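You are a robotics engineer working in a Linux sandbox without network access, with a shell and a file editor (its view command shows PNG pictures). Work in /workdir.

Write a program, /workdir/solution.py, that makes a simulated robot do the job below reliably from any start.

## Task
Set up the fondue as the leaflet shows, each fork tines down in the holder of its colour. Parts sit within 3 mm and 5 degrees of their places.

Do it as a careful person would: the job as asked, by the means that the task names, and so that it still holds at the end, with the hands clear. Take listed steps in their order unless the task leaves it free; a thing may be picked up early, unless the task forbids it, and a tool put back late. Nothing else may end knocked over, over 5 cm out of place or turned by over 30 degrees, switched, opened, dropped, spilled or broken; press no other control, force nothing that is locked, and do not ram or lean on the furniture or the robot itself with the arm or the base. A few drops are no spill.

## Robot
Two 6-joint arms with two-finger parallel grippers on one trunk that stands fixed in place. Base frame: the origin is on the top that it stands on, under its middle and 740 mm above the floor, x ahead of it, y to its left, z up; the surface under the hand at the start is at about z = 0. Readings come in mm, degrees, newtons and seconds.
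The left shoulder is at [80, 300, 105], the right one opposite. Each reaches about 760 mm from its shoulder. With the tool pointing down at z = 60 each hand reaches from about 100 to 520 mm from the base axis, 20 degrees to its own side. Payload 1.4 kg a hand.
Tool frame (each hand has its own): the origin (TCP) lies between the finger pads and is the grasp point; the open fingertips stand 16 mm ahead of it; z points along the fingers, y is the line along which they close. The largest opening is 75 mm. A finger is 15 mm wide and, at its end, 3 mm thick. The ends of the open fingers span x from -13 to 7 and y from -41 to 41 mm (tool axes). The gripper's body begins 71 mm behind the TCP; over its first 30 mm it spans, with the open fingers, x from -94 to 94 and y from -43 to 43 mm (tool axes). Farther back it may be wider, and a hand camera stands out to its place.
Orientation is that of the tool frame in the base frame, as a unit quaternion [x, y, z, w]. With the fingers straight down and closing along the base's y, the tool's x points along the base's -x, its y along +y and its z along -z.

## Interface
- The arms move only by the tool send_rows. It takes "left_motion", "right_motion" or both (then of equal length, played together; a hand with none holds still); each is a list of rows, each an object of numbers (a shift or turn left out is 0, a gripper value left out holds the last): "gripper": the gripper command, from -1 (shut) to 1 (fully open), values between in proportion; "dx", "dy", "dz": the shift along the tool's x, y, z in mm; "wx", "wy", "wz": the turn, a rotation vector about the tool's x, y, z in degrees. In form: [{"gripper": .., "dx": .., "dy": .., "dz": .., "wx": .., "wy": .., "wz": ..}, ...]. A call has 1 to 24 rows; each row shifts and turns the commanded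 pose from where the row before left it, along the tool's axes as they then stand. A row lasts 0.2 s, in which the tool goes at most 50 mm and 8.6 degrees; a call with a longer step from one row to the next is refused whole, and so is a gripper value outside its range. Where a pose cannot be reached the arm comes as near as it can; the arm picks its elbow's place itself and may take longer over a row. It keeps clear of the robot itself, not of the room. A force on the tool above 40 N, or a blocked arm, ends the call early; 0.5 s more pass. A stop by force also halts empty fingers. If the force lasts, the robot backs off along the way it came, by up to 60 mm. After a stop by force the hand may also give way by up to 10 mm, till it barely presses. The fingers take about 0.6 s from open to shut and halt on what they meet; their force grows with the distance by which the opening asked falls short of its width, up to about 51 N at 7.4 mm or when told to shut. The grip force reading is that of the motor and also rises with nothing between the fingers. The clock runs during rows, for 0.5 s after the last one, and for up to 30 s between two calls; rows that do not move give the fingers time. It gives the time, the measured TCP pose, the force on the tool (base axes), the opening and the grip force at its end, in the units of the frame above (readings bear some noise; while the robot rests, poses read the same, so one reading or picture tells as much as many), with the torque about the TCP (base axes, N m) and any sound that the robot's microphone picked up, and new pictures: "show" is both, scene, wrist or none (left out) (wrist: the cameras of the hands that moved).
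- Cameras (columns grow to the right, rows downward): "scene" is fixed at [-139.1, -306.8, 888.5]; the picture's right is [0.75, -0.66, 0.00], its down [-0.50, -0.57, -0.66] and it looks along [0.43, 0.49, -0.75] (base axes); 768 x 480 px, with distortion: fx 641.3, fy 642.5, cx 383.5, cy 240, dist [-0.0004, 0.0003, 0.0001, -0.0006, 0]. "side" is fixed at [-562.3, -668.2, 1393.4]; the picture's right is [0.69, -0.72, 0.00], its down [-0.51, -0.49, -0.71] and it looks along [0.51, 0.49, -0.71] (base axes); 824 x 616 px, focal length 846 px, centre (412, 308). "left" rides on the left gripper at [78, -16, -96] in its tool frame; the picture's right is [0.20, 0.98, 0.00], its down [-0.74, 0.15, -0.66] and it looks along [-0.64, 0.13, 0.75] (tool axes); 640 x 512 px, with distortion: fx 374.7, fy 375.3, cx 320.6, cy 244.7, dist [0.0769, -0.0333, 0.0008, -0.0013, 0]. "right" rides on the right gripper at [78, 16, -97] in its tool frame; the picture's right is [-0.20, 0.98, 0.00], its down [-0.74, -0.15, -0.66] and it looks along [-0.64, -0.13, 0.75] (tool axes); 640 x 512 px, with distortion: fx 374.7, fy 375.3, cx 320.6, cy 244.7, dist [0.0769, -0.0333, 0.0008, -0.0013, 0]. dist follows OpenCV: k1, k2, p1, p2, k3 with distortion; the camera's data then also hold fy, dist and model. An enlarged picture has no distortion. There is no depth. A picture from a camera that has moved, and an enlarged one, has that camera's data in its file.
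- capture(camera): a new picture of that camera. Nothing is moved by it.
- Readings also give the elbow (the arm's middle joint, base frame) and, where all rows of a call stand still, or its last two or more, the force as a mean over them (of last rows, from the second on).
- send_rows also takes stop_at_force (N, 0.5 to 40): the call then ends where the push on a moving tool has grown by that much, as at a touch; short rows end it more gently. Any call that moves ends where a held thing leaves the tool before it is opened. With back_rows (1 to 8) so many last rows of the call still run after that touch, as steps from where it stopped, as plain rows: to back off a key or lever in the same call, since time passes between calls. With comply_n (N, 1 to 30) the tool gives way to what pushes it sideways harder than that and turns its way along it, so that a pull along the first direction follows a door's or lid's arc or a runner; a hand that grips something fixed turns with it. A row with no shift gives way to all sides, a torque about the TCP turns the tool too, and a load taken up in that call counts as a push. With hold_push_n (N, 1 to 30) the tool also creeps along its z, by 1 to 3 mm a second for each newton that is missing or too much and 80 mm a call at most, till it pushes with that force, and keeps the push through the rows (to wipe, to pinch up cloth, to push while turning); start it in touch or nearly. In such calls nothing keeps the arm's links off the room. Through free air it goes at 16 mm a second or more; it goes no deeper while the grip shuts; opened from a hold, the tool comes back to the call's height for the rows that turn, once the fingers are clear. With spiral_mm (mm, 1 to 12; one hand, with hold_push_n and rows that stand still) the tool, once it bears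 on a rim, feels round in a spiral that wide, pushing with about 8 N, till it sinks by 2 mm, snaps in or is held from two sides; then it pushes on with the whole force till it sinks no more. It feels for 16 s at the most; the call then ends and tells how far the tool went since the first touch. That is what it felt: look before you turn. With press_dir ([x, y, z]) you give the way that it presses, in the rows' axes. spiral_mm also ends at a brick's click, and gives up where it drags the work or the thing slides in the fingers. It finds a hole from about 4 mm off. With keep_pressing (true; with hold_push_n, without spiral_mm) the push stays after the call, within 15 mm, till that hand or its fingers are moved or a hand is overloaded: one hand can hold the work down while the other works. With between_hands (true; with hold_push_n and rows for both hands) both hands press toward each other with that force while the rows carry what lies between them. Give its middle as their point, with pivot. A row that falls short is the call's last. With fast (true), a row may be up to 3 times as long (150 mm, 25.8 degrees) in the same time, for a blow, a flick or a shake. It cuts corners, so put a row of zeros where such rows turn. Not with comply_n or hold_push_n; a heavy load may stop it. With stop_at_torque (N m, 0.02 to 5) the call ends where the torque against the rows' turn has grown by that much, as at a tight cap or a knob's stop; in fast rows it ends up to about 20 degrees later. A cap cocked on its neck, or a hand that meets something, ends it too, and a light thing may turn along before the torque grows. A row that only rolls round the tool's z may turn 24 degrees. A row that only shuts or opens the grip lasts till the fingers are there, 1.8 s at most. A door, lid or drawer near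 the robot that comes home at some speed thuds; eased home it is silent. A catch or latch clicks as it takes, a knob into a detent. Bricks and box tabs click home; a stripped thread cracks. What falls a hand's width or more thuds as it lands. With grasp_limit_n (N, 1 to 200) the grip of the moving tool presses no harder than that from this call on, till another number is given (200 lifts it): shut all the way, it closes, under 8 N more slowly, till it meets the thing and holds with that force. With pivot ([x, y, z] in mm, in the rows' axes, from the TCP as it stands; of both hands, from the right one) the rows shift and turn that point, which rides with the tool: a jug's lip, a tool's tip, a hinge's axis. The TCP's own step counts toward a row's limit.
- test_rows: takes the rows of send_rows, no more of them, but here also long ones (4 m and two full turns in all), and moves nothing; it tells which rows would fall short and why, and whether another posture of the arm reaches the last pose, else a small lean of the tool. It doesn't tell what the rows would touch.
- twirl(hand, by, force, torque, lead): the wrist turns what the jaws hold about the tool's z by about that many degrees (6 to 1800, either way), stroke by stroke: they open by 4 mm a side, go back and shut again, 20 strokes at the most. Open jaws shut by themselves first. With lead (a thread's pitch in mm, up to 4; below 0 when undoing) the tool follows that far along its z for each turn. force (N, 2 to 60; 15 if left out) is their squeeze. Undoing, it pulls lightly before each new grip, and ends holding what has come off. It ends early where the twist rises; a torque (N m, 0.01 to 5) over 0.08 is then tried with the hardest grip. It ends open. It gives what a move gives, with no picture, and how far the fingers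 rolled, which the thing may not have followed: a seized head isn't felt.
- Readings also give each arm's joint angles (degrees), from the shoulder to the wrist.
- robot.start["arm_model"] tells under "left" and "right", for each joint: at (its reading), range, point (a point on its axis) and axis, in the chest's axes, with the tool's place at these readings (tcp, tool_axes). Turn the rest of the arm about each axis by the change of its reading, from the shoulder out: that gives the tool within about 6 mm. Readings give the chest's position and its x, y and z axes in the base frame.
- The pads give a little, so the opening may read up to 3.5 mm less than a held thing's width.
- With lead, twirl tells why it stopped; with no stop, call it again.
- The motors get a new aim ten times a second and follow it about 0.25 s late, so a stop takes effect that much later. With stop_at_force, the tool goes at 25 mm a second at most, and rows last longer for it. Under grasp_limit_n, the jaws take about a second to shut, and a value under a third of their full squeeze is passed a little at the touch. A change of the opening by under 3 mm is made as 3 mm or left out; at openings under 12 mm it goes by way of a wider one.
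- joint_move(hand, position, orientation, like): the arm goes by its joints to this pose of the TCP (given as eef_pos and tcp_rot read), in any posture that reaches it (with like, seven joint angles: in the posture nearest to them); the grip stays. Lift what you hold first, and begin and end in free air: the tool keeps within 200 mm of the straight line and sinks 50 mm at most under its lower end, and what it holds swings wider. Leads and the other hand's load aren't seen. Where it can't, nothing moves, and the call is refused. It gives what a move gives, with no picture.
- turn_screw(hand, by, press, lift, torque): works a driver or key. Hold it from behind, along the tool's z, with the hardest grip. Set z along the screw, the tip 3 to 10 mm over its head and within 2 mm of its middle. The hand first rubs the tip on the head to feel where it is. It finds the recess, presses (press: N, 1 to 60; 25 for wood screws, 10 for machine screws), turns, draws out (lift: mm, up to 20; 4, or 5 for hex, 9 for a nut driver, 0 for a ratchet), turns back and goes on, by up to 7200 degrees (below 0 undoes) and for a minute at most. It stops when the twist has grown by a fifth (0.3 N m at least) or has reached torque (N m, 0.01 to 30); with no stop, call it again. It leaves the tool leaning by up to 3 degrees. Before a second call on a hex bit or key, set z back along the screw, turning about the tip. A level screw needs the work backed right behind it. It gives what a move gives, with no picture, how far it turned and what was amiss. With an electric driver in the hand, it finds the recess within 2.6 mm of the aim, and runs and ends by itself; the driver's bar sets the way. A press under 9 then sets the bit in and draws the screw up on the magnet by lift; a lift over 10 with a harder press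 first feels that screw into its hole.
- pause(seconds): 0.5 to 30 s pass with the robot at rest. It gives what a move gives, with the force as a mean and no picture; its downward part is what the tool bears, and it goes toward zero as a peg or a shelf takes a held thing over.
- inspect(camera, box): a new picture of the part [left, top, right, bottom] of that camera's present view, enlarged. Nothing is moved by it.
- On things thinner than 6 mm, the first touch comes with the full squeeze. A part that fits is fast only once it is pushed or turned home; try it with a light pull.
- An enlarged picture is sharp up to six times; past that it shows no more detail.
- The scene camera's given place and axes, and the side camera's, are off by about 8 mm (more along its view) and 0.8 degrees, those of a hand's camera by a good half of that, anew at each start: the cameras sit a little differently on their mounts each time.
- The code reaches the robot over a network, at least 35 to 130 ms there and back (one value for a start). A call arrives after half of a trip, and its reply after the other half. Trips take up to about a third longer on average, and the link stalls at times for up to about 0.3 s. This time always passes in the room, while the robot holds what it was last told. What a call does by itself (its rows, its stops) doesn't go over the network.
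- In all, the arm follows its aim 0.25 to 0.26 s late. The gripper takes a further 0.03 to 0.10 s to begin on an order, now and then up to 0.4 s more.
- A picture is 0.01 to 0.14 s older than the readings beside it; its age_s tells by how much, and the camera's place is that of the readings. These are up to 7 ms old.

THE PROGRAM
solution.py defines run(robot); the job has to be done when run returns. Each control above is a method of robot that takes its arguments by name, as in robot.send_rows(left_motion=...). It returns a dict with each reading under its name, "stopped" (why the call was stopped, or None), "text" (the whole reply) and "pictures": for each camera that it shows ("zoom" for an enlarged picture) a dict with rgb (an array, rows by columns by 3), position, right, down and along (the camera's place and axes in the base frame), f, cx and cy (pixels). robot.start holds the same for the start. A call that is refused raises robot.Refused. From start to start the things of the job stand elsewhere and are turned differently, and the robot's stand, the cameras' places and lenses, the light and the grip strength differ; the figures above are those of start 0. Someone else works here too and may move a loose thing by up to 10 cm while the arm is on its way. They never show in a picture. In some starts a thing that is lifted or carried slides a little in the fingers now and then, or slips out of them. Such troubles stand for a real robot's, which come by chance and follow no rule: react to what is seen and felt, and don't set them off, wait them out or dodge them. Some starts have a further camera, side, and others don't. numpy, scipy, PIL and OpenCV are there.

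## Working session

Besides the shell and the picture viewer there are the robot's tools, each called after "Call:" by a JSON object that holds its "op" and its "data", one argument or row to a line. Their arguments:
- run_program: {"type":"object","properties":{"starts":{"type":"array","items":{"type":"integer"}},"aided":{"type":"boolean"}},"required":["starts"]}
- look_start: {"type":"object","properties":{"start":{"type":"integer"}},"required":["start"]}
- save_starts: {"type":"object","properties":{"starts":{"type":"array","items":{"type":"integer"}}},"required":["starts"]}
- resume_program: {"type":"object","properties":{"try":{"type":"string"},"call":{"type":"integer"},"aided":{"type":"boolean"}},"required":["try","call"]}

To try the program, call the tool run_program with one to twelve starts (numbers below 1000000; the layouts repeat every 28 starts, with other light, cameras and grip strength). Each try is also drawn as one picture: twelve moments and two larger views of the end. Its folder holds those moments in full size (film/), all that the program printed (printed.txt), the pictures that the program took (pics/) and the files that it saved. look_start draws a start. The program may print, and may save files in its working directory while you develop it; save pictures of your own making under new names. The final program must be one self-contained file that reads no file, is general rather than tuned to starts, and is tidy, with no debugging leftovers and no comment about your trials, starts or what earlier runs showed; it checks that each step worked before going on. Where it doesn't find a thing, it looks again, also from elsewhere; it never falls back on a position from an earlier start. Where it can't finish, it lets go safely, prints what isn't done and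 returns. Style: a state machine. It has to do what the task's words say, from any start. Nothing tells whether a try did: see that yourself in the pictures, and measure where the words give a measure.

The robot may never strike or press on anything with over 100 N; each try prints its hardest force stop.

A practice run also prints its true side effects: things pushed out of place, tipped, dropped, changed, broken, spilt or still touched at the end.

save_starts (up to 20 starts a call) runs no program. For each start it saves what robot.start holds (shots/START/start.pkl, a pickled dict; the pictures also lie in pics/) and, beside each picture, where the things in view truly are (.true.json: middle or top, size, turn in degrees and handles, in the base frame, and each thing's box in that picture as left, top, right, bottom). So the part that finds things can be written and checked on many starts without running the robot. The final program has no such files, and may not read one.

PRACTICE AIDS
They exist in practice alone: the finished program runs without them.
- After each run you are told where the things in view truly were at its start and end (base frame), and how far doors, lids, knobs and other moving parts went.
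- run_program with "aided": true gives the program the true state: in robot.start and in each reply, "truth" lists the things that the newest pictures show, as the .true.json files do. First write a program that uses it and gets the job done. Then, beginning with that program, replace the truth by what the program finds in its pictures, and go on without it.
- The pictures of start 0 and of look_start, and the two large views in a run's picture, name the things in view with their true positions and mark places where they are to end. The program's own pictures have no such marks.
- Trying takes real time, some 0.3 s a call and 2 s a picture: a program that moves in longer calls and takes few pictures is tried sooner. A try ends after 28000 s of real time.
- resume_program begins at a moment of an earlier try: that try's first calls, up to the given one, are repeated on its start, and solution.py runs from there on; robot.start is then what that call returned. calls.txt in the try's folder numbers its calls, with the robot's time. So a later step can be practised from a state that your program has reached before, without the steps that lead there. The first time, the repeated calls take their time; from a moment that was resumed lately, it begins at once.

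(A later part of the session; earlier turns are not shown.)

```bash
cd /workdir; ls dev dev/src; wc -l dev/src/*
```

```text
dev:
__pycache__
b1.py
b2.py
b3.py
build.py
col.pkl
d1.py
d2.py
d3.py
d4.py
d5.py
dims.py
ed.py
ex1.py
ex2.py
ex3.py
ex4.py
ex5.py
ex6.py
ex7.py
f1.py
full.py
g1.py
j1.py
j2.pkl
j2.py
j3.py
j4.py
j5.py
j6.py
j7.py
j8.py
k1.pkl
k1.py
k2.py
k3.py
k4.py
kin.py
lg.py
mont.py
mot.py
old
ov.py
ovs.py
p1.py
pl.py
q1.py
q2.py
q3.py
q4.py
q5.py
r1.py
r2.py
r3.py
raw.py
rep.py
rp.py
rq.py
rs.py
s1.pkl
s1.py
s2.py
s3.py
sim.py
snap
src
sv.py
sv2.py
sv3.py
t1.py
t2.py
t3.py
t4.py
t5.py
t6.py
truth.py
w1.py
wrap.py
z1.py

dev/src:
a_geom.py
b_shapes.py
c_belief.py
d_see.py
e_find.py
f_arm.py
g_things.py
h_room.py
i_watch.py
j_plan.py
k_job.py
  230 dev/src/a_geom.py
  117 dev/src/b_shapes.py
   85 dev/src/c_belief.py
  197 dev/src/d_see.py
   82 dev/src/e_find.py
  242 dev/src/f_arm.py
   89 dev/src/g_things.py
  190 dev/src/h_room.py
  219 dev/src/i_watch.py
  152 dev/src/j_plan.py
  305 dev/src/k_job.py
 1908 total
```

```bash
cd /workdir/dev/src; cat a_geom.py b_shapes.py c_belief.py
```

```text
import collections
import contextlib
import functools
import itertools

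import cv2
import numpy as np
from scipy import ndimage
from scipy.sparse.csgraph import dijkstra
from scipy.spatial import ConvexHull, KDTree
from scipy.spatial.transform import Rotation

RAD = np.pi / 180
UP = np.array([0.0, 0.0, 1.0])


# ---------------------------------------------------------------- poses (4x4 matrices or stacks of them; mm, degrees)

def pose(R=np.eye(3), p=(0, 0, 0)):
    T = np.zeros((*np.broadcast_shapes(np.shape(R)[:-2], np.shape(p)[:-1]), 4, 4))
    T[..., :3, :3], T[..., :3, 3], T[..., 3, 3] = R, p, 1
    return T


def at(x, y, z):
    return pose(p=np.stack(np.broadcast_arrays(x, y, z), -1))


def up(height):
    return at(0, 0, height)


def about(axis, angle):
    angle, i, j = np.asarray(angle) * RAD, (axis + 1) % 3, (axis + 2) % 3
    T = np.zeros((*angle.shape, 4, 4))
    T[..., axis, axis] = T[..., 3, 3] = 1
    T[..., i, i] = T[..., j, j] = np.cos(angle)
    T[..., j, i], T[..., i, j] = np.sin(angle), -np.sin(angle)
    return T


def rx(angle):
    return about(0, angle)


def ry(angle):
    return about(1, angle)


def rz(angle):
    return about(2, angle)


def turn(vector):
    return cv2.Rodrigues(np.asarray(vector, float) * RAD)[0]


def turn_of(R):
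    return Rotation.from_matrix(R).as_rotvec() / RAD


def inv(T):
    R = np.swapaxes(T[..., :3, :3], -1, -2)
    return pose(R, -(R @ T[..., :3, 3:])[..., 0])


def tidy(T):
    u, _, v = np.linalg.svd(T[:3, :3])
    return pose(u @ v, T[:3, 3])


def carry(T, points):
    return np.asarray(points) @ np.swapaxes(T[..., :3, :3], -1, -2) + (T[..., None, :3, 3] if T.ndim > 2 else T[:3, 3])


def change(A, B):
    """Shift and turn (about A's origin, in the outer axes) that take pose A to pose B."""
    return np.r_[B[:3, 3] - A[:3, 3], turn_of(B[:3, :3] @ A[:3, :3].T)]


def changed(T, step):
    return pose(turn(step[3:]) @ T[:3, :3], T[:3, 3] + step[:3])


def apart(A, B, reach):
    """How far points within reach of the origin may move from pose A to pose B."""
    step = change(A, B)
    return norm(step[:3]) + reach * norm(step[3:]) * RAD


def lever(arm):
    """Takes a small shift and turn about one point to the same about a point that lies arm further."""
    M = np.eye(6)
    M[:3, 3:] = np.cross(np.eye(3), arm).T * RAD
    return M


def both(R):
    """Turns the axes of a shift and turn."""
    return np.kron(np.eye(2), R[:3, :3])


def norm(v):
    return np.linalg.norm(v, axis=-1)


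def unit(v):
    return v / np.maximum(norm(v), 1e-9)[..., None]


def angle_between(a, b):
    return np.arccos(np.clip((unit(a) * unit(b)).sum(-1), -1, 1)) / RAD


def bearing(v):
    return np.arctan2(v[..., 1], v[..., 0]) / RAD


def wrap(angle, period=360):
    return (angle + period / 2) % period - period / 2


def polar(radius, angle, z=0.0):
    return np.stack(np.broadcast_arrays(radius * np.cos(angle * RAD), radius * np.sin(angle * RAD), z), -1)


def grid(*axes):
    """All combinations of the axes' values, as one array for each axis."""
    return [values.ravel() for values in np.meshgrid(*axes, indexing="ij")]


# ---------------------------------------------------------------- shapes

def box(low, high, T=np.eye(4)):
    return carry(T, list(itertools.product(*zip(low, high))))


class Shape:
    """A thing's solids (upright tubes and convex hulls), the edges that a camera sees on it, and its colours."""

    def __init__(self, tubes=(), hulls=(), rings=(), walls=(), lines=(), marks=(), blur=0.0):
        self.blur = blur                                        # mm by which gloss may shift an edge
        self.tubes = np.array(tubes, float).reshape(-1, 6)      # x, y, inner r, outer r, low z, high z
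        self.hulls = [np.array(h, float) for h in hulls]
        self.planes = [np.unique(ConvexHull(h).equations.round(5), axis=0) for h in self.hulls]
        self.rings = list(rings)                                # x, y, r, z
        self.walls = list(walls)                                # x, y, low r, low z, high r, high z
        self.lines = [np.array(ends, float) for ends in lines]
        self.marks = [(colour, np.array(points, float).reshape(-1, 3)) for colour, points in marks]
        bounds = self.hulls + [box((x - r, y - r, a), (x + r, y + r, b)) for x, y, _, r, a, b in self.tubes]
        self.low, self.high = np.vstack(bounds).min(0), np.vstack(bounds).max(0)
        self.middle, self.radius = (self.low + self.high) / 2, norm(self.high - self.low) / 2

    def edges(self, eye, spacing):
        """Points on the edges as seen from eye, in the shape's own frame, their tangents, and the stretch of edge that each is on."""
        points, tangents, stretches, lines = [], [], [], list(self.lines)
        for x, y, r, z in self.rings:
            angles = np.linspace(0, 360, max(8, int(2 * np.pi * r / spacing)), endpoint=False)
            points.append(polar(r, angles, z) + (x, y, 0))
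            tangents.append(polar(1, angles + 90))
            stretches.append(10 * len(points) + angles // 90)
        for x, y, r0, z0, r1, z1 in self.walls:
            away, level_r = eye[:2] - (x, y), r0 + (r1 - r0) * (eye[2] - z0) / (z1 - z0)
            if norm(away) > 1.1 * abs(level_r):
                for sign in (1, -1):
                    angle = bearing(away) + sign * np.arccos(level_r / norm(away)) / RAD
                    lines.append((polar(r0, angle, z0) + (x, y, 0), polar(r1, angle, z1) + (x, y, 0)))
        for a, b in lines:
            count = max(2, int(norm(b - a) / spacing))
            points.append(a + np.outer((np.arange(count) + 0.5) / count, b - a))
            tangents.append(np.tile(unit(b - a), (count, 1)))
            stretches.append(10 * len(points) + norm(points[-1] - a) // 75)
        return np.vstack(points), np.vstack(tangents), np.hstack(stretches)

    def skin(self, spacing, growth=0.0):
        """Points all over the solids, so far apart at the origin and by growth more for each mm from it."""
        dense = list(self.hulls)
        for x, y, inner, outer, low, high in self.tubes:
            r, z, angle = grid([outer, inner], np.r_[low, high, low:high:spacing / 2], np.arange(0, 360, 4.0))
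            dense.append(polar(r, angle, z) + (x, y, 0))
        a, b = grid(np.linspace(0, 1, 17), np.linspace(0, 1, 17))
        shares = np.c_[a, b, 1 - a - b][a + b <= 1]
        shares = shares[np.argsort(shares.min(1), kind="stable")]
        dense += [(shares @ h[ConvexHull(h).simplices]).swapaxes(0, 1).reshape(-1, 3) for h in self.hulls]
        dense, kept = np.vstack(dense), []
        while len(dense):
            kept.append(dense[0])
            dense = dense[norm(dense - dense[0]) > spacing + growth * norm(dense[0])]
        return np.array(kept)

    def surface(self):
        return self.skin(min(9, self.radius / 7) if self.radius < 100 else 16)

    def hides(self, points, eye, grow):
        """Which points the solids, grown by so much, hide from eye."""
        ray = eye - points
        ray[np.abs(ray) < 1e-6] = 1e-6
        hidden = np.zeros(len(points), bool)
        if len(self.tubes):
            x, y, inner, outer, low, high = self.tubes.T[:, :, None]
            px, py = points[:, 0] - x, points[:, 1] - y
            a = ray[:, 0] ** 2 + ray[:, 1] ** 2
            b, c = px * ray[:, 0] + py * ray[:, 1], px ** 2 + py ** 2
            root = np.sqrt(np.maximum(b * b - a * (c - (outer + grow) ** 2), 0))
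            ends = (low - grow - points[:, 2]) / ray[:, 2], (high + grow - points[:, 2]) / ray[:, 2]
            t0 = np.maximum(np.maximum((-b - root) / a, np.minimum(*ends)), 0)
            t1 = np.minimum(np.minimum((-b + root) / a, np.maximum(*ends)), 1)
            widest = np.maximum(a * t0 * t0 + 2 * b * t0, a * t1 * t1 + 2 * b * t1) + c
            hidden |= ((t1 > t0) & (widest > np.maximum(inner - grow, 0) ** 2)).any(0)
        for planes in self.planes:
            slope = ray @ planes[:, :3].T
            t = (grow - points @ planes[:, :3].T - planes[:, 3]) / np.where(slope == 0, 1e-9, slope)
            hidden |= np.where(slope < 0, t, 0).max(1).clip(0) < np.where(slope >= 0, t, 1).min(1).clip(None, 1)
        return hidden

    def distance(self, points, within=45):
        """Distance of each point from the solids (below zero inside), up to within."""
        result = np.full(points.shape[:-1], float(within))
        near = ((points > self.low - within) & (points < self.high + within)).all(-1)
        points, nearest = points[near], result[near]
        for x, y, inner, outer, low, high in self.tubes:
            r = np.hypot(points[:, 0] - x, points[:, 1] - y)
            across = np.maximum(r - outer, inner - r) if inner else r - outer
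            along = np.maximum(points[:, 2] - high, low - points[:, 2])
            nearest = np.minimum(nearest, np.hypot(across.clip(0), along.clip(0)) + np.maximum(across, along).clip(None, 0))
        for planes in self.planes:
            nearest = np.minimum(nearest, (planes[:, :3] @ points.T + planes[:, 3:]).max(0))
        result[near] = nearest
        return result
# ---------------------------------------------------------------- the parts of the set (z = 0 is what each stands on)

def chain(points):
    return list(zip(points, points[1:]))


def outline(x, y, z, T=np.eye(4)):
    return chain(carry(T, [(-x, -y, z), (x, -y, z), (x, y, z), (-x, y, z), (-x, -y, z)]))


def wall(x, y, r, low, high):
    return x, y, r, low, r, high


def circle(r, z, count=12, start=0.0):
    return polar(r, start + np.arange(count) * 360 / count, z)


COLOURS = ("blue", "yellow", "green", "white")
SLATE_TOP, SOCKET_TOP, HOLDER_FLOOR, HOLDER_TOP = 14.0, 25.4, 14.5, 67.7
SEAT = -25.0
LEG_ANGLES = (90, 210, 330)
LEGS = circle(56, 0, 3, LEG_ANGLES[0])[:, :2]
SOCKETS = LEGS + (SEAT, 0)
HOLDERS = [(82.0, y) for y in (-57.0, -19.0, 19.0, 57.0)]

SLATE = Shape(
    tubes=[(SEAT, 0, 29.5, 32.5, SLATE_TOP, 18.8), *[(x, y, 0, 8.4, SLATE_TOP, SOCKET_TOP) for x, y in SOCKETS],
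           *[(x, y, 0, r, z, HOLDER_TOP) for x, y in HOLDERS for r, z in ((8.9, SLATE_TOP), (10.3, 56.7))]],
    hulls=[box((-104.5, -79.5, 0.7), (104.5, 79.5, 12.8))],
    rings=[(SEAT, 0, 30, 19.2), (SEAT, 0, 29, SLATE_TOP), (SEAT, 0, 32.8, SLATE_TOP),
           *[(x, y, 8.7, z) for x, y in SOCKETS for z in (SLATE_TOP, SOCKET_TOP)],
           *[(x, y, 10.4, z) for x, y in HOLDERS for z in (56.4, HOLDER_TOP)]],
    walls=[*[wall(x, y, 8.7, SLATE_TOP, SOCKET_TOP) for x, y in SOCKETS],
           *[wall(x, y, *sizes) for x, y in HOLDERS for sizes in ((8.9, SLATE_TOP, 56), (10.4, 57, HOLDER_TOP))]],
    lines=outline(104.85, 79.85, 12.8) + outline(104.85, 79.85, 0.5),
    marks=[("dark", np.column_stack(grid([-95, -45, -5, 45], [-70, -15, 15, 70], [SLATE_TOP]))),
           ("brass", np.vstack([circle(6.5, SOCKET_TOP, 4) + (x, y, 0) for x, y in SOCKETS])),
           ("painted", np.vstack([circle(8, HOLDER_TOP, 4) + (x, y, 0) for x, y in HOLDERS]))])

BURNER = Shape(
    tubes=[(0, 0, 0, 27.7, 1, 22), (0, 0, 0, 24.5, 22, 31), (0, 0, 0, 23.5, 31, 32)],
    rings=[(0, 0, 27.7, 0.9), (0, 0, 28, 21.9), (0, 0, 24.5, 24), (0, 0, 24.5, 31), (0, 0, 23.5, 32), (0, 0, 11.9, 32.1)],
    walls=[wall(0, 0, 28, 2, 22)],
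    marks=[("dark", circle(7, 32.1, 6)), ("plain", circle(18, 32.1))])

FLAME_RING = Shape(
    tubes=[(0, 0, 13.6, 27.7, 8, 11), (0, 0, 25, 27.8, 0.3, 9)],
    rings=[(0, 0, 28, 0), (0, 0, 27.9, 11), (0, 0, 13.5, 11), *[(x, y, 2.5, 11.1) for x, y, _ in circle(21, 0, 8)]],
    walls=[wall(0, 0, 27.9, 0, 9)],
    marks=[("brass", circle(21, 11.1, 8, 22.5)), ("not brass", np.vstack([circle(6, 11.1, 4), circle(38, 11.1)]))])

STAND = Shape(
    tubes=[(0, 0, 36, 61.7, 60, 64), *[(x, y, 0, 3.6, 0.9, 60) for x, y in LEGS]],
    hulls=[box((50.5, -5.5, 64), (59, 5.5, 70.3), rz(a)) for a in LEG_ANGLES],
    rings=[*[(0, 0, r, z) for r in (36, 61.7) for z in (59.9, 64)], *[(x, y, 3.4, 0.8) for x, y in LEGS]],
    walls=[wall(x, y, 3.7, 1, 60) for x, y in LEGS],
    marks=[("dark", circle(46, 64.1))])

POT = Shape(
    tubes=[*[(0, 0, 44.6 + 0.107 * (z + 7), 46.7 + 0.107 * z, max(z, 1), z + 7) for z in range(0, 56, 7)], (0, 0, 0, 45, 1, 4)],
    hulls=[box((-14.4, 51, 42.8), (14.4, 69.2, 47.2), rz(a)) for a in (0, 180)],
    rings=[(0, 0, 53.1, 56), (0, 0, 50.3, 56), (0, 0, 47.2, 2.5)],
    walls=[(0, 0, 47.3, 2, 53, 56)],
    lines=[carry(rz(a) @ up(z), ends) for a in (0, 180) for z in (42.7, 47.3)
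           for ends in ([(-12, 69.3, 0), (12, 69.3, 0)], *[[(x, 54, 0), (x, 67, 0)] for x in (-14.5, 14.5)])],
    marks=[("cream", circle(32, 56.1)), ("red", circle(51.7, 56.1)), ("red", np.column_stack(grid([-8, 8], [-62, 62], [48])))])

GUARD = Shape(
    tubes=[(0, 0, 31.8, 34, 14, 24), (0, 0, 45, 56, 6.9, 8.9), (0, 0, 40, 47, 9, 11.5), (0, 0, 34, 40, 11.5, 14), (0, 0, 47, 49, 0.5, 7)],
    rings=[(0, 0, 56, 6.8), (0, 0, 56, 8.9), (0, 0, 34, 16), (0, 0, 33.9, 24), (0, 0, 31.9, 24), (0, 0, 31.8, 14)],
    walls=[wall(0, 0, 34, 16, 24)],
    marks=[("plain", circle(46, 12.5))])

LID = Shape(
    tubes=[(0, 0, 0, 35.8, 5.6, 8.7), (0, 0, 0, 18, 8, 11.5), (0, 0, 0, 4.8, 11, 20), (0, 0, 0, 10.6, 19.8, 28.2), (0, 0, 0, 30, 0.5, 6)],
    rings=[(0, 0, 35.7, 5.5), (0, 0, 35.9, 8.7), (0, 0, 10.7, 19.8), (0, 0, 10.5, 28.4)],
    walls=[wall(0, 0, 10.7, 19.8, 28), wall(0, 0, 4.8, 13, 19.8)],
    marks=[("red", circle(27, 10)), ("dark", circle(5, 28.5, 4))])


def fork_shape(colour):
    """A fork stands on its tines."""
    return Shape(
        tubes=[(0, 0, 0, 5.8, 98, 155), (0, 0, 0, 1.6, 2, 98)],
        rings=[(0, 0, 5.9, 98.4), (0, 0, 5, 156.3)],
        walls=[wall(0, 0, 6, 99, 154), wall(0, 0, 1.7, 23, 94), (0, 0, 3, 94, 5.7, 98)],
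        marks=[(colour, np.column_stack(grid([0], [0], np.linspace(103, 151, 6)))),
               ("not " + colour, np.column_stack(grid([-15, 15], [0], [80, 110, 125, 140, 170])))],
        blur=0.45)


# ---------------------------------------------------------------- the robot

@functools.cache
def fingers(gap):
    hulls, lines = [], []
    for side in (1, -1):
        def spots(*points):
            return np.array([(x, side * (gap / 2 + y), z) for x, y, z in points])
        hulls += [spots(*[(x, y, 16) for x in (7, -5) for y in (0, 2.5)], (7, 0, -11), (7, 7.3, -11), (-29, 0, -11), (-29, 4, -11)),
                  spots((7, 0, -11), (7, 7.3, -11), (-29, 0, -11), (-29, 4, -11), (-50, 1, -35), (-50, 9, -35),
                        *[(x, y, z) for x in (7, -72) for y, z in ((2, -48), (23.5, -50), (2, -66), (23.5, -66))])]
        lines += [spots((7, 2.58, 15), (7, 6.8, -8.6)), spots((7, 8.1, -13.2), (6.8, 23.6, -50)), spots((6.5, 0.5, 16), (6.5, 2, 16))]
        if gap > 60:
            lines += [spots((-5.8, -0.4, 14), (-41.4, 1.6, -25)), spots((5, 0, 16), (-3, 0, 16))]
    return Shape(hulls=hulls, lines=lines)


def camera_housing(side):
    return Shape(hulls=[box((55, -16 * side - 24, -135), (104, -16 * side + 24, -80)), box((0, -30, -150), (60, 30, -105))])


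PALM = Shape(hulls=[box((-94, -43, -100), (7, 43, -66)), box((-94, -55, -66), (-70, 55, -48))])
LINKS = [Shape([(0, 0, 0, 50, -105, 45)]), Shape([(0, 0, 0, 45, -35, 300)]), Shape([(-50, 0, 0, 48, -35, 70), (-60, 0, 0, 38, 70, 280)]),
         Shape([(0, 0, 0, 48, -35, 105)]), Shape([(0, 0, 0, 40, -30, 70)])]
MAST = Shape([(0, 0, 0, 50, 0, 80), (0, 0, 0, 30, 80, 900)])
# ---------------------------------------------------------------- what is believed: a tree of frames and a Kalman filter

class Frame:
    """A pose within a parent frame, with the shape that stands there, if any."""

    def __init__(self, T=np.eye(4), parent=None, shape=None, grow=-0.25):
        self.T, self.parent, self.shape, self.grow = np.array(T), parent, shape, grow
        self.slots = np.zeros(0, int)

    @property
    def world(self):
        return self.T if self.parent is None else self.parent.world @ self.T

    def lineage(self):
        return [self] + (self.parent.lineage() if self.parent else [])

    def slopes(self):
        """How each of the frame's unknowns shifts and turns it, in its parent's axes."""
        return np.eye(6)

    def correct(self, step):
        self.T = changed(self.T, step)


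class Belief:
    """The joint covariance of the errors of all frames that are not known exactly."""

    MODEL_ERROR = np.array([0.15, 0.15, 0.15, 0.12, 0.12, 0.12])

    def __init__(self):
        self.frames, self.cov = [], np.zeros((0, 0))

    def add(self, frame, sigmas):
        frame.slots = len(self.cov) + np.arange(len(sigmas))
        self.frames.append(frame)
        self.cov = np.pad(self.cov, (0, len(sigmas)))
        self.loosen(frame.slots, sigmas)
        return frame

    def loosen(self, slots, doubt, keep=1.0):
        """Keeps this share of the errors in these slots and adds new ones (sigmas or a covariance)."""
        self.cov[slots] *= np.reshape(keep, (-1, 1))
        self.cov[:, slots] *= keep
        self.cov[np.ix_(slots, slots)] += doubt if np.ndim(doubt) == 2 else np.diag(np.square(doubt))

    def link(self, thing, base):
        """How the unknowns shift and turn a thing against a base frame, in the room's axes."""
        H, origin = np.zeros((6, len(self.cov))), thing.world[:3, 3]
        for sign, end in ((1, thing), (-1, base)):
            for frame in end.lineage() if end else []:
                if len(frame.slots):
                    axes = both(frame.parent.world) if frame.parent else np.eye(6)
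                    H[:, frame.slots] += sign * lever(origin - frame.world[:3, 3]) @ axes @ frame.slopes()
        return H

    def doubt(self, thing, base=None):
        H = self.link(thing, base)
        return H @ self.cov @ H.T

    def hand_over(self, thing, parent):
        """Makes a thing ride on another frame."""
        back = inv(parent.world) if parent else np.eye(4)
        H = both(back) @ self.link(thing, parent)
        self.cov[thing.slots] = H @ self.cov
        self.cov[:, thing.slots] = self.cov @ H.T
        thing.T, thing.parent = back @ thing.world, parent

    def measure(self, H, information, pull):
        gain = self.cov @ H.T @ np.linalg.inv(np.eye(6) + information @ H @ self.cov @ H.T)
        self.cov = self.cov - gain @ information @ H @ self.cov
        self.cov = (self.cov + self.cov.T) / 2
        step = gain @ pull
        for frame in self.frames:
            frame.correct(step[frame.slots])

    def learn(self, fit):
        size = np.repeat([norm(fit.step[:3]), norm(fit.step[3:])], 3)
        damping = np.linalg.inv(np.eye(6) + fit.information @ np.diag(self.MODEL_ERROR ** 2 + (0.03 * size) ** 2))
        self.measure(self.link(fit.thing, fit.view), damping @ fit.information, damping @ (fit.information + fit.firmness) @ fit.step)

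    def level(self, thing, base, height):
        """Takes it as given that a thing stands upright at this height."""
        information = np.diag([0, 0, 10, 25, 25, 0])
        T = thing.world
        self.measure(self.link(thing, base), information, information @ np.r_[0, 0, height - T[2, 3], np.cross(T[:3, 2], UP) / RAD])
```

```bash
cd /workdir/dev/src; cat d_see.py e_find.py
```

```text
# ---------------------------------------------------------------- pictures, and fitting shapes to their edges

def camera_pose(picture):
    return tidy(pose(np.c_[picture["right"], picture["down"], picture["along"]], picture["position"]))


def in_sight(points, eye, things):
    """Which points none of these things hides from eye."""
    seen = np.ones(len(points), bool)
    for thing in things:
        T = thing.world
        rays, middle = points[seen] - eye, carry(T, thing.shape.middle) - eye
        share = np.clip(rays @ middle / (rays * rays).sum(1), 0, 1)
        passing = norm(rays * share[:, None] - middle) < thing.shape.radius + 5
        if passing.any():
            passing[passing] = thing.shape.hides(carry(inv(T), rays[passing] + eye), carry(inv(T), eye), thing.grow)
            seen[seen] = ~passing
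    return seen


class View(Frame):
    """A picture, taken by a camera's frame among the robot's parts that block its sight."""

    FINEST = 3.0            # pixels for each mm, beyond which enlarging shows more than the shapes hold

    def __init__(self, picture, camera, blockers):
        super().__init__(parent=camera)
        eye = self.world[:3, 3]
        self.blockers = [b for b in blockers if b.shape.distance(carry(inv(b.world), [eye]))[0] > 5]
        self.rgb = picture["rgb"]
        self.f = np.array([picture["f"], picture.get("fy", picture["f"])])
        self.centre = np.array([picture["cx"], picture["cy"]]) - 0.5
        self.dist = picture.get("dist", np.zeros(5))
        self.size = np.array(self.rgb.shape[1::-1])

    def levels(self):
        levels = [cv2.GaussianBlur(np.sqrt(self.rgb.astype(np.float32) + 4) * 16, (0, 0), 0.7)]
        for _ in range(3):
            levels.append(cv2.pyrDown(levels[-1]))
        return levels

    def narrow(self, points):
        """Narrows the view to the part that shows these points, if that is small enough to be worth it, and gives that part."""
        pixels, depth = self.project(points[self.sees(points)])
        if len(pixels) < 5:
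            return None
        fineness = self.f[0] / np.median(depth)
        share = max(*(np.ptp(pixels, axis=0) + 24 * fineness) / self.size, fineness / self.FINEST, 1 / 6)
        if share > 0.75:
            return None
        corner = ((pixels.min(0) + pixels.max(0) - share * self.size) / 2).clip(0, (1 - share) * self.size)
        self.f, self.centre = self.f / share, (self.centre - corner) / share
        return np.r_[corner, corner + share * self.size].astype(int).tolist()

    def project(self, points):
        """Pixels and depths of points in the room."""
        local = carry(inv(self.world), points)
        depth = local[..., 2]
        a, b = (np.clip(local[..., i] / np.maximum(depth, 1), -1.2, 1.2) for i in (0, 1))
        k1, k2, p1, p2, _ = self.dist
        r = a * a + b * b
        gain = 1 + k1 * r + k2 * r * r
        bent = np.stack([a * gain + 2 * p1 * a * b + p2 * (r + 2 * a * a), b * gain + 2 * p2 * a * b + p1 * (r + 2 * b * b)], -1)
        return bent * self.f + self.centre, depth

    def sees(self, points, things=()):
        """Which points lie in the picture, hidden neither by the robot nor by these things."""
        pixels, depth = self.project(points)
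        seen = (depth > 20) & (pixels > 3).all(-1) & (pixels < self.size - 4).all(-1)
        seen[seen] = in_sight(points[seen], self.world[:3, 3], [*self.blockers, *things])
        return seen

    def shows(self, thing, others):
        """The share of a thing's edges that lies in the picture with nothing else before it."""
        points = thing.shape.edges(carry(inv(thing.world), self.world[:3, 3]), 4)[0]
        return self.sees(carry(thing.world, points), others).mean()

    def sample(self, pixels, level=0):
        flat = (pixels.reshape(-1, pixels.shape[-2], 2) / 2 ** level).astype(np.float32)
        values = cv2.remap(self.levels[level], flat, None, cv2.INTER_LINEAR, borderMode=cv2.BORDER_REPLICATE)
        return values.reshape(*pixels.shape[:-1], 3)

    def colours(self, points, things=()):
        """The colours of those of the points that can be seen."""
        points = points[self.sees(points, things)]
        return self.sample(self.project(points)[0][None])[0] if len(points) else np.zeros((0, 3))


class Trace:
    """The visible edge points of a thing in a view."""

    POINT_SHARE = 0.2       # neighbouring edge points err alike, so each counts for only so much
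    BLUR = 0.8              # pixels by which a point may lie off its edge
    STRETCH_ERROR = 0.2     # mm and pixels by which a stretch of edge may be off as a whole

    def __init__(self, view, thing, others, spacing=6):
        T, eye = thing.world, view.world[:3, 3]
        scale = norm(carry(T, thing.shape.middle) - eye) / view.f[0]
        points, tangents, stretches = thing.shape.edges(carry(inv(T), eye), max(spacing * scale, 1.0))
        points, tangents = carry(T, points), tangents @ T[:3, :3].T
        keep = view.sees(points, others) & (np.abs((unit(points - eye) * tangents).sum(1)) < 0.985)
        self.view, self.points, self.stretches = view, points[keep], stretches[keep]
        self.blur = np.hypot(self.BLUR, thing.shape.blur / scale)
        self.pixels, self.depths = view.project(self.points)
        self.along = unit(view.project(self.points + 0.1 * tangents[keep])[0] - self.pixels)
        self.normal = self.along[:, ::-1] * (1, -1)
        pull = ((view.project(self.points + 0.1 * np.eye(3)[:, None])[0] - self.pixels) * self.normal).sum(2).T / 0.1
        self.slopes = np.c_[pull, np.cross(self.points - T[:3, 3], pull) * RAD]     # pixels for each mm and degree

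    def search(self, reach, count=5):
        """Offsets and strengths of the clearest picture edges within reach across each point."""
        level = int(np.clip(np.ceil(np.log2(reach / 20)), 0, 3))
        step = 2 ** level
        across = np.arange(-int(reach / step) - 2, int(reach / step) + 3) * step
        along = np.array([-2.5, -1.25, 0, 1.25, 2.5]) * min(step, 2)
        spots = (self.pixels[:, None, None] + along[:, None, None] * self.along[:, None, None]
                 + across[:, None] * self.normal[:, None, None])
        values = self.view.sample(spots, level)
        rise = norm(((values[:, :, 2:] - values[:, :, :-2]) / 2).mean(1))
        sideways = norm(values[:, -1, 1:-1] - values[:, 0, 1:-1]) / (along[-1] - along[0]) * step
        left, mid, right = rise[:, :-2], rise[:, 1:-1], rise[:, 2:]
        peak = (mid > left) & (mid >= right) & (sideways[:, 1:-1] < 0.7 * mid)
        offset = across[2:-2] + step * 0.5 * (right - left) / np.maximum(2 * mid - left - right, 1e-6)
        above = np.maximum(mid - np.clip(2.2 * np.percentile(rise, 25), 1.0, 4.0), 0)
        strength = peak * above / (above + 4)
        best = np.argsort(-strength, 1)[:, :count]
        return np.take_along_axis(offset, best, 1), np.take_along_axis(strength, best, 1), step

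    def evidence(self, weights, pulls):
        """The information about the thing's pose, and the pull on it, from those of its points."""
        J, members = self.slopes, self.stretches == np.unique(self.stretches)[:, None]
        slack = members @ (1 + (self.view.f[0] / self.depths) ** 2) / members.sum(1) * self.STRETCH_ERROR ** 2
        sums = members @ (J * weights[:, None])
        absorbed = sums.T / (members @ weights + 1 / slack)
        return (J.T * weights) @ J - absorbed @ sums, pulls @ J - absorbed @ (members @ pulls)

    def promise(self):
        """The information that a picture may be expected to give."""
        weights = np.full(len(self.points), 0.6 * self.POINT_SHARE / self.blur ** 2)
        return self.evidence(weights, 0 * weights)[0]


class Fit:
    """The step (with a prior covariance, sought over spread) that lays a thing's edges on those in a view."""

    STRAY = 0.08            # the weight of the chance that a point has no edge in the picture

    def __init__(self, view, thing, others, prior, spread=None, starts=24):
        self.view, self.thing, self.others = view, thing, others
        self.firmness, self.information = np.linalg.inv(prior + 1e-6 * np.eye(6)), np.zeros((6, 6))
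        self.step, self.share, self.count, self.gain = np.zeros(6), 0.0, 0, 0.0
        spread = prior if spread is None else np.linalg.inv(self.firmness + np.diag(np.power(spread, -2.0)))
        for _ in range(6):
            reach = self.improve(spread, starts)
            if reach <= 5:
                break
            spread, starts = spread / 9 + (reach > 12) * self.cov * 8 / 9, max(1, starts // 3)
        if reach:
            self.improve(self.cov, 1)

    @property
    def cov(self):
        return np.linalg.inv(self.firmness + self.information)

    @property
    def placed(self):
        return Frame(changed(self.thing.world, self.step), shape=self.thing.shape)

    def improve(self, spread, starts):
        placed = self.placed
        trace = Trace(self.view, placed, [placed, *self.others])
        self.count = len(trace.points)
        if self.count < 8:
            self.share = 0.0
            return 0
        J = trace.slopes
        reach = np.clip(2.5 * np.percentile(np.sqrt(((J @ spread) * J).sum(1)), 80), 4, 150)
        offsets, strengths, fine = trace.search(reach)
        steps = np.random.default_rng(0).normal(size=(starts, 6)) @ np.linalg.cholesky(spread + 1e-9 * np.eye(6)).T
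        steps[0] = 0
        squares = (J[:, :, None] * J[:, None, :]).reshape(len(J), -1)
        for width in np.r_[np.geomspace(max(reach / 4, fine), trace.blur * fine, 8), [trace.blur * fine] * 3]:
            miss = (offsets - (steps @ J.T)[:, :, None]) / width
            match = strengths * np.exp(-0.5 * np.minimum(miss * miss, 60))
            total = match.sum(2) + self.STRAY
            weight = trace.POINT_SHARE * match / total[:, :, None] / width ** 2
            information = (weight.sum(2) @ squares).reshape(starts, 6, 6)
            pull = (weight * offsets).sum(2) @ J - self.firmness @ self.step
            steps = np.linalg.solve(information + self.firmness, pull[:, :, None])[:, :, 0]
        moved = steps + self.step
        gain = trace.POINT_SHARE * np.log(total / self.STRAY).sum(1) - 0.5 * ((moved @ self.firmness) * moved).sum(1)
        best = gain.argmax()
        self.gain, self.share = gain[best], (total[best] > 2 * self.STRAY).mean()
        self.information, pull = trace.evidence(weight[best].sum(1), (weight[best] * offsets).sum(1))
        self.step = change(self.thing.world, changed(placed.world, self.cov @ (pull - self.firmness @ self.step)))
        return reach
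# ---------------------------------------------------------------- finding a thing anywhere on the table

# Each colour's ranges of brightness, of red over green and of green over blue, as logarithms against the table's own.
TINTS = {"dark": ((-9, -0.35), (-0.2, 0.22), (-0.2, 0.22)), "plain": ((-9, 9), (-0.2, 0.22), (-0.25, 0.25)),
         "white": ((0.08, 9), (-0.15, 0.15), (-0.15, 0.15)), "cream": ((-0.6, 9), (0, 0.22), (0.02, 0.32)),
         "red": ((-9, 9), (0.25, 9), (-0.15, 0.4)), "brass": ((-9, 9), (0, 0.5), (0.35, 9)),
         "yellow": ((-0.45, 9), (-0.15, 0.35), (0.4, 9)), "green": ((-9, 9), (-9, -0.25), (0.15, 9)),
         "blue": ((-9, 9), (-9, 0), (-9, -0.28)), "table": ((-0.42, 0.22), (-0.1, 0.1), (-0.13, 0.13))}
TABLE_STEP, TABLE_SIZE = 20.0, (34, 62)
TABLE = np.column_stack(grid(*map(np.arange, TABLE_SIZE), [0])) * TABLE_STEP + (40, -440, 0)
CELL = 3.0


def has_colour(values, table, colour):
    if colour == "painted":
        return np.any([has_colour(values, table, each) for each in COLOURS], 0)
    if colour.startswith("not "):
        return ~has_colour(values, table, colour[4:])
    ratios = (values / table) ** 2
    tint = np.log(np.stack([ratios.mean(-1), ratios[..., 0] / ratios[..., 1], ratios[..., 1] / ratios[..., 2]], -1))
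    low, high = np.transpose(TINTS[colour])
    return ((tint > low) & (tint < high)).all(-1)


def looks_right(view, table, fit):
    """Whether a fit has edges enough to speak for itself, or else each visible group of marks has its colour; the first has to show."""
    groups = [has_colour(view.colours(carry(fit.placed.world, points), fit.others), table, colour) for colour, points in fit.thing.shape.marks]
    return fit.count > 200 and fit.share > 0.85 or len(groups[0]) >= 3 and all(group.mean() >= 0.5 for group in groups if len(group) >= 3)


def likely_poses(view, table, thing, others, count=3):
    """The poses on the table in which a thing best matches a view's colours and the run of its edges."""
    eye = view.world[:3, 3]
    spots = TABLE[view.sees(TABLE) & (norm(TABLE - eye) < 1.9 * view.f[0])]
    if len(spots) < 4:
        return []
    turns = rz(thing.table_turns) @ thing.at_rest
    above = carry(inv(thing.at_rest), 1000 * UP)
    edges, tangents, _ = thing.shape.edges(above, thing.shape.radius / 7)
    shown = ~thing.shape.hides(edges, above, -0.25) & (np.abs(tangents @ unit(above)) < 0.2)
    edges, tangents = carry(turns, edges[shown]), tangents[shown] @ turns[:, :3, :3].swapaxes(1, 2)
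    margin = int(norm(edges[0, :, :2]).max() / CELL) + 6
    xs, ys = (np.arange(low - margin * CELL, high + (margin + 1) * CELL, CELL) for low, high in zip(spots.min(0), spots.max(0)[:2]))
    level = int(np.clip(np.log2(CELL * view.f[0] / np.median(norm(spots - eye))), 0, 2))

    @functools.cache
    def layer(z):
        """The picture laid flat at a height, and where it shows that height."""
        points = np.stack(np.broadcast_arrays(xs[:, None], ys, z), -1)
        few = points[1::3, 1::3]
        seen = view.sees(few.reshape(-1, 3), others).reshape(few.shape[:2]).astype(np.float32)
        return view.sample(view.project(points)[0], level), cv2.resize(seen, (len(ys), len(xs)))

    colours = np.zeros((len(turns), len(xs) - 2 * margin, len(ys) - 2 * margin), np.float32)
    for colour, points in thing.shape.marks:
        points = carry(turns, points)
        values, seen = layer(round(points[0, :, 2].mean()))
        match = cv2.dilate(has_colour(values, table, colour).astype(np.float32), np.ones((3, 3))) * seen + 0.45 * (1 - seen)
        match /= points.shape[1] * len(thing.shape.marks)
        for total, cells in zip(colours, np.rint(points[..., :2] / CELL).astype(int) + margin):
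            for i, j in cells:
                total += match[i:i + total.shape[0], j:j + total.shape[1]]
    kept = np.flatnonzero(colours > 0.55)
    kept = kept[np.argsort(-colours.flat[kept])[:50000]]
    k, i, j = np.unravel_index(kept, colours.shape)
    score = colours.flat[kept]

    heights = 4 * np.rint(edges[0, :, 2] / 4)
    cells = np.rint(edges[..., :2] / CELL).astype(int) + margin
    for z in np.unique(heights) if len(kept) else ():
        values, seen = layer(z)
        slope = cv2.Sobel(values, -1, 0, 1) + 1j * cv2.Sobel(values, -1, 1, 0)
        run = seen * (slope ** 2).sum(2) / ((np.abs(slope) ** 2).sum(2) + 60 ** 2)
        for n in np.flatnonzero(heights == z):
            across = (tangents[:, n, 1] + 1j * tangents[:, n, 0]) ** 2
            score += (run[i + cells[k, n, 0], j + cells[k, n, 1]] * across[k]).real / len(heights)

    poses, found = at(xs[i + margin], ys[j + margin], 0) @ turns[k], []
    while len(score) and score.max() > 0.98 and len(found) < count:
        found.append(poses[score.argmax()])
        score[(norm(poses[:, :2, 3] - found[-1][:2, 3]) < 15) & (angle_between(poses[:, :3, 0], found[-1][:3, 0]) < 90)] = 0
    return found
```

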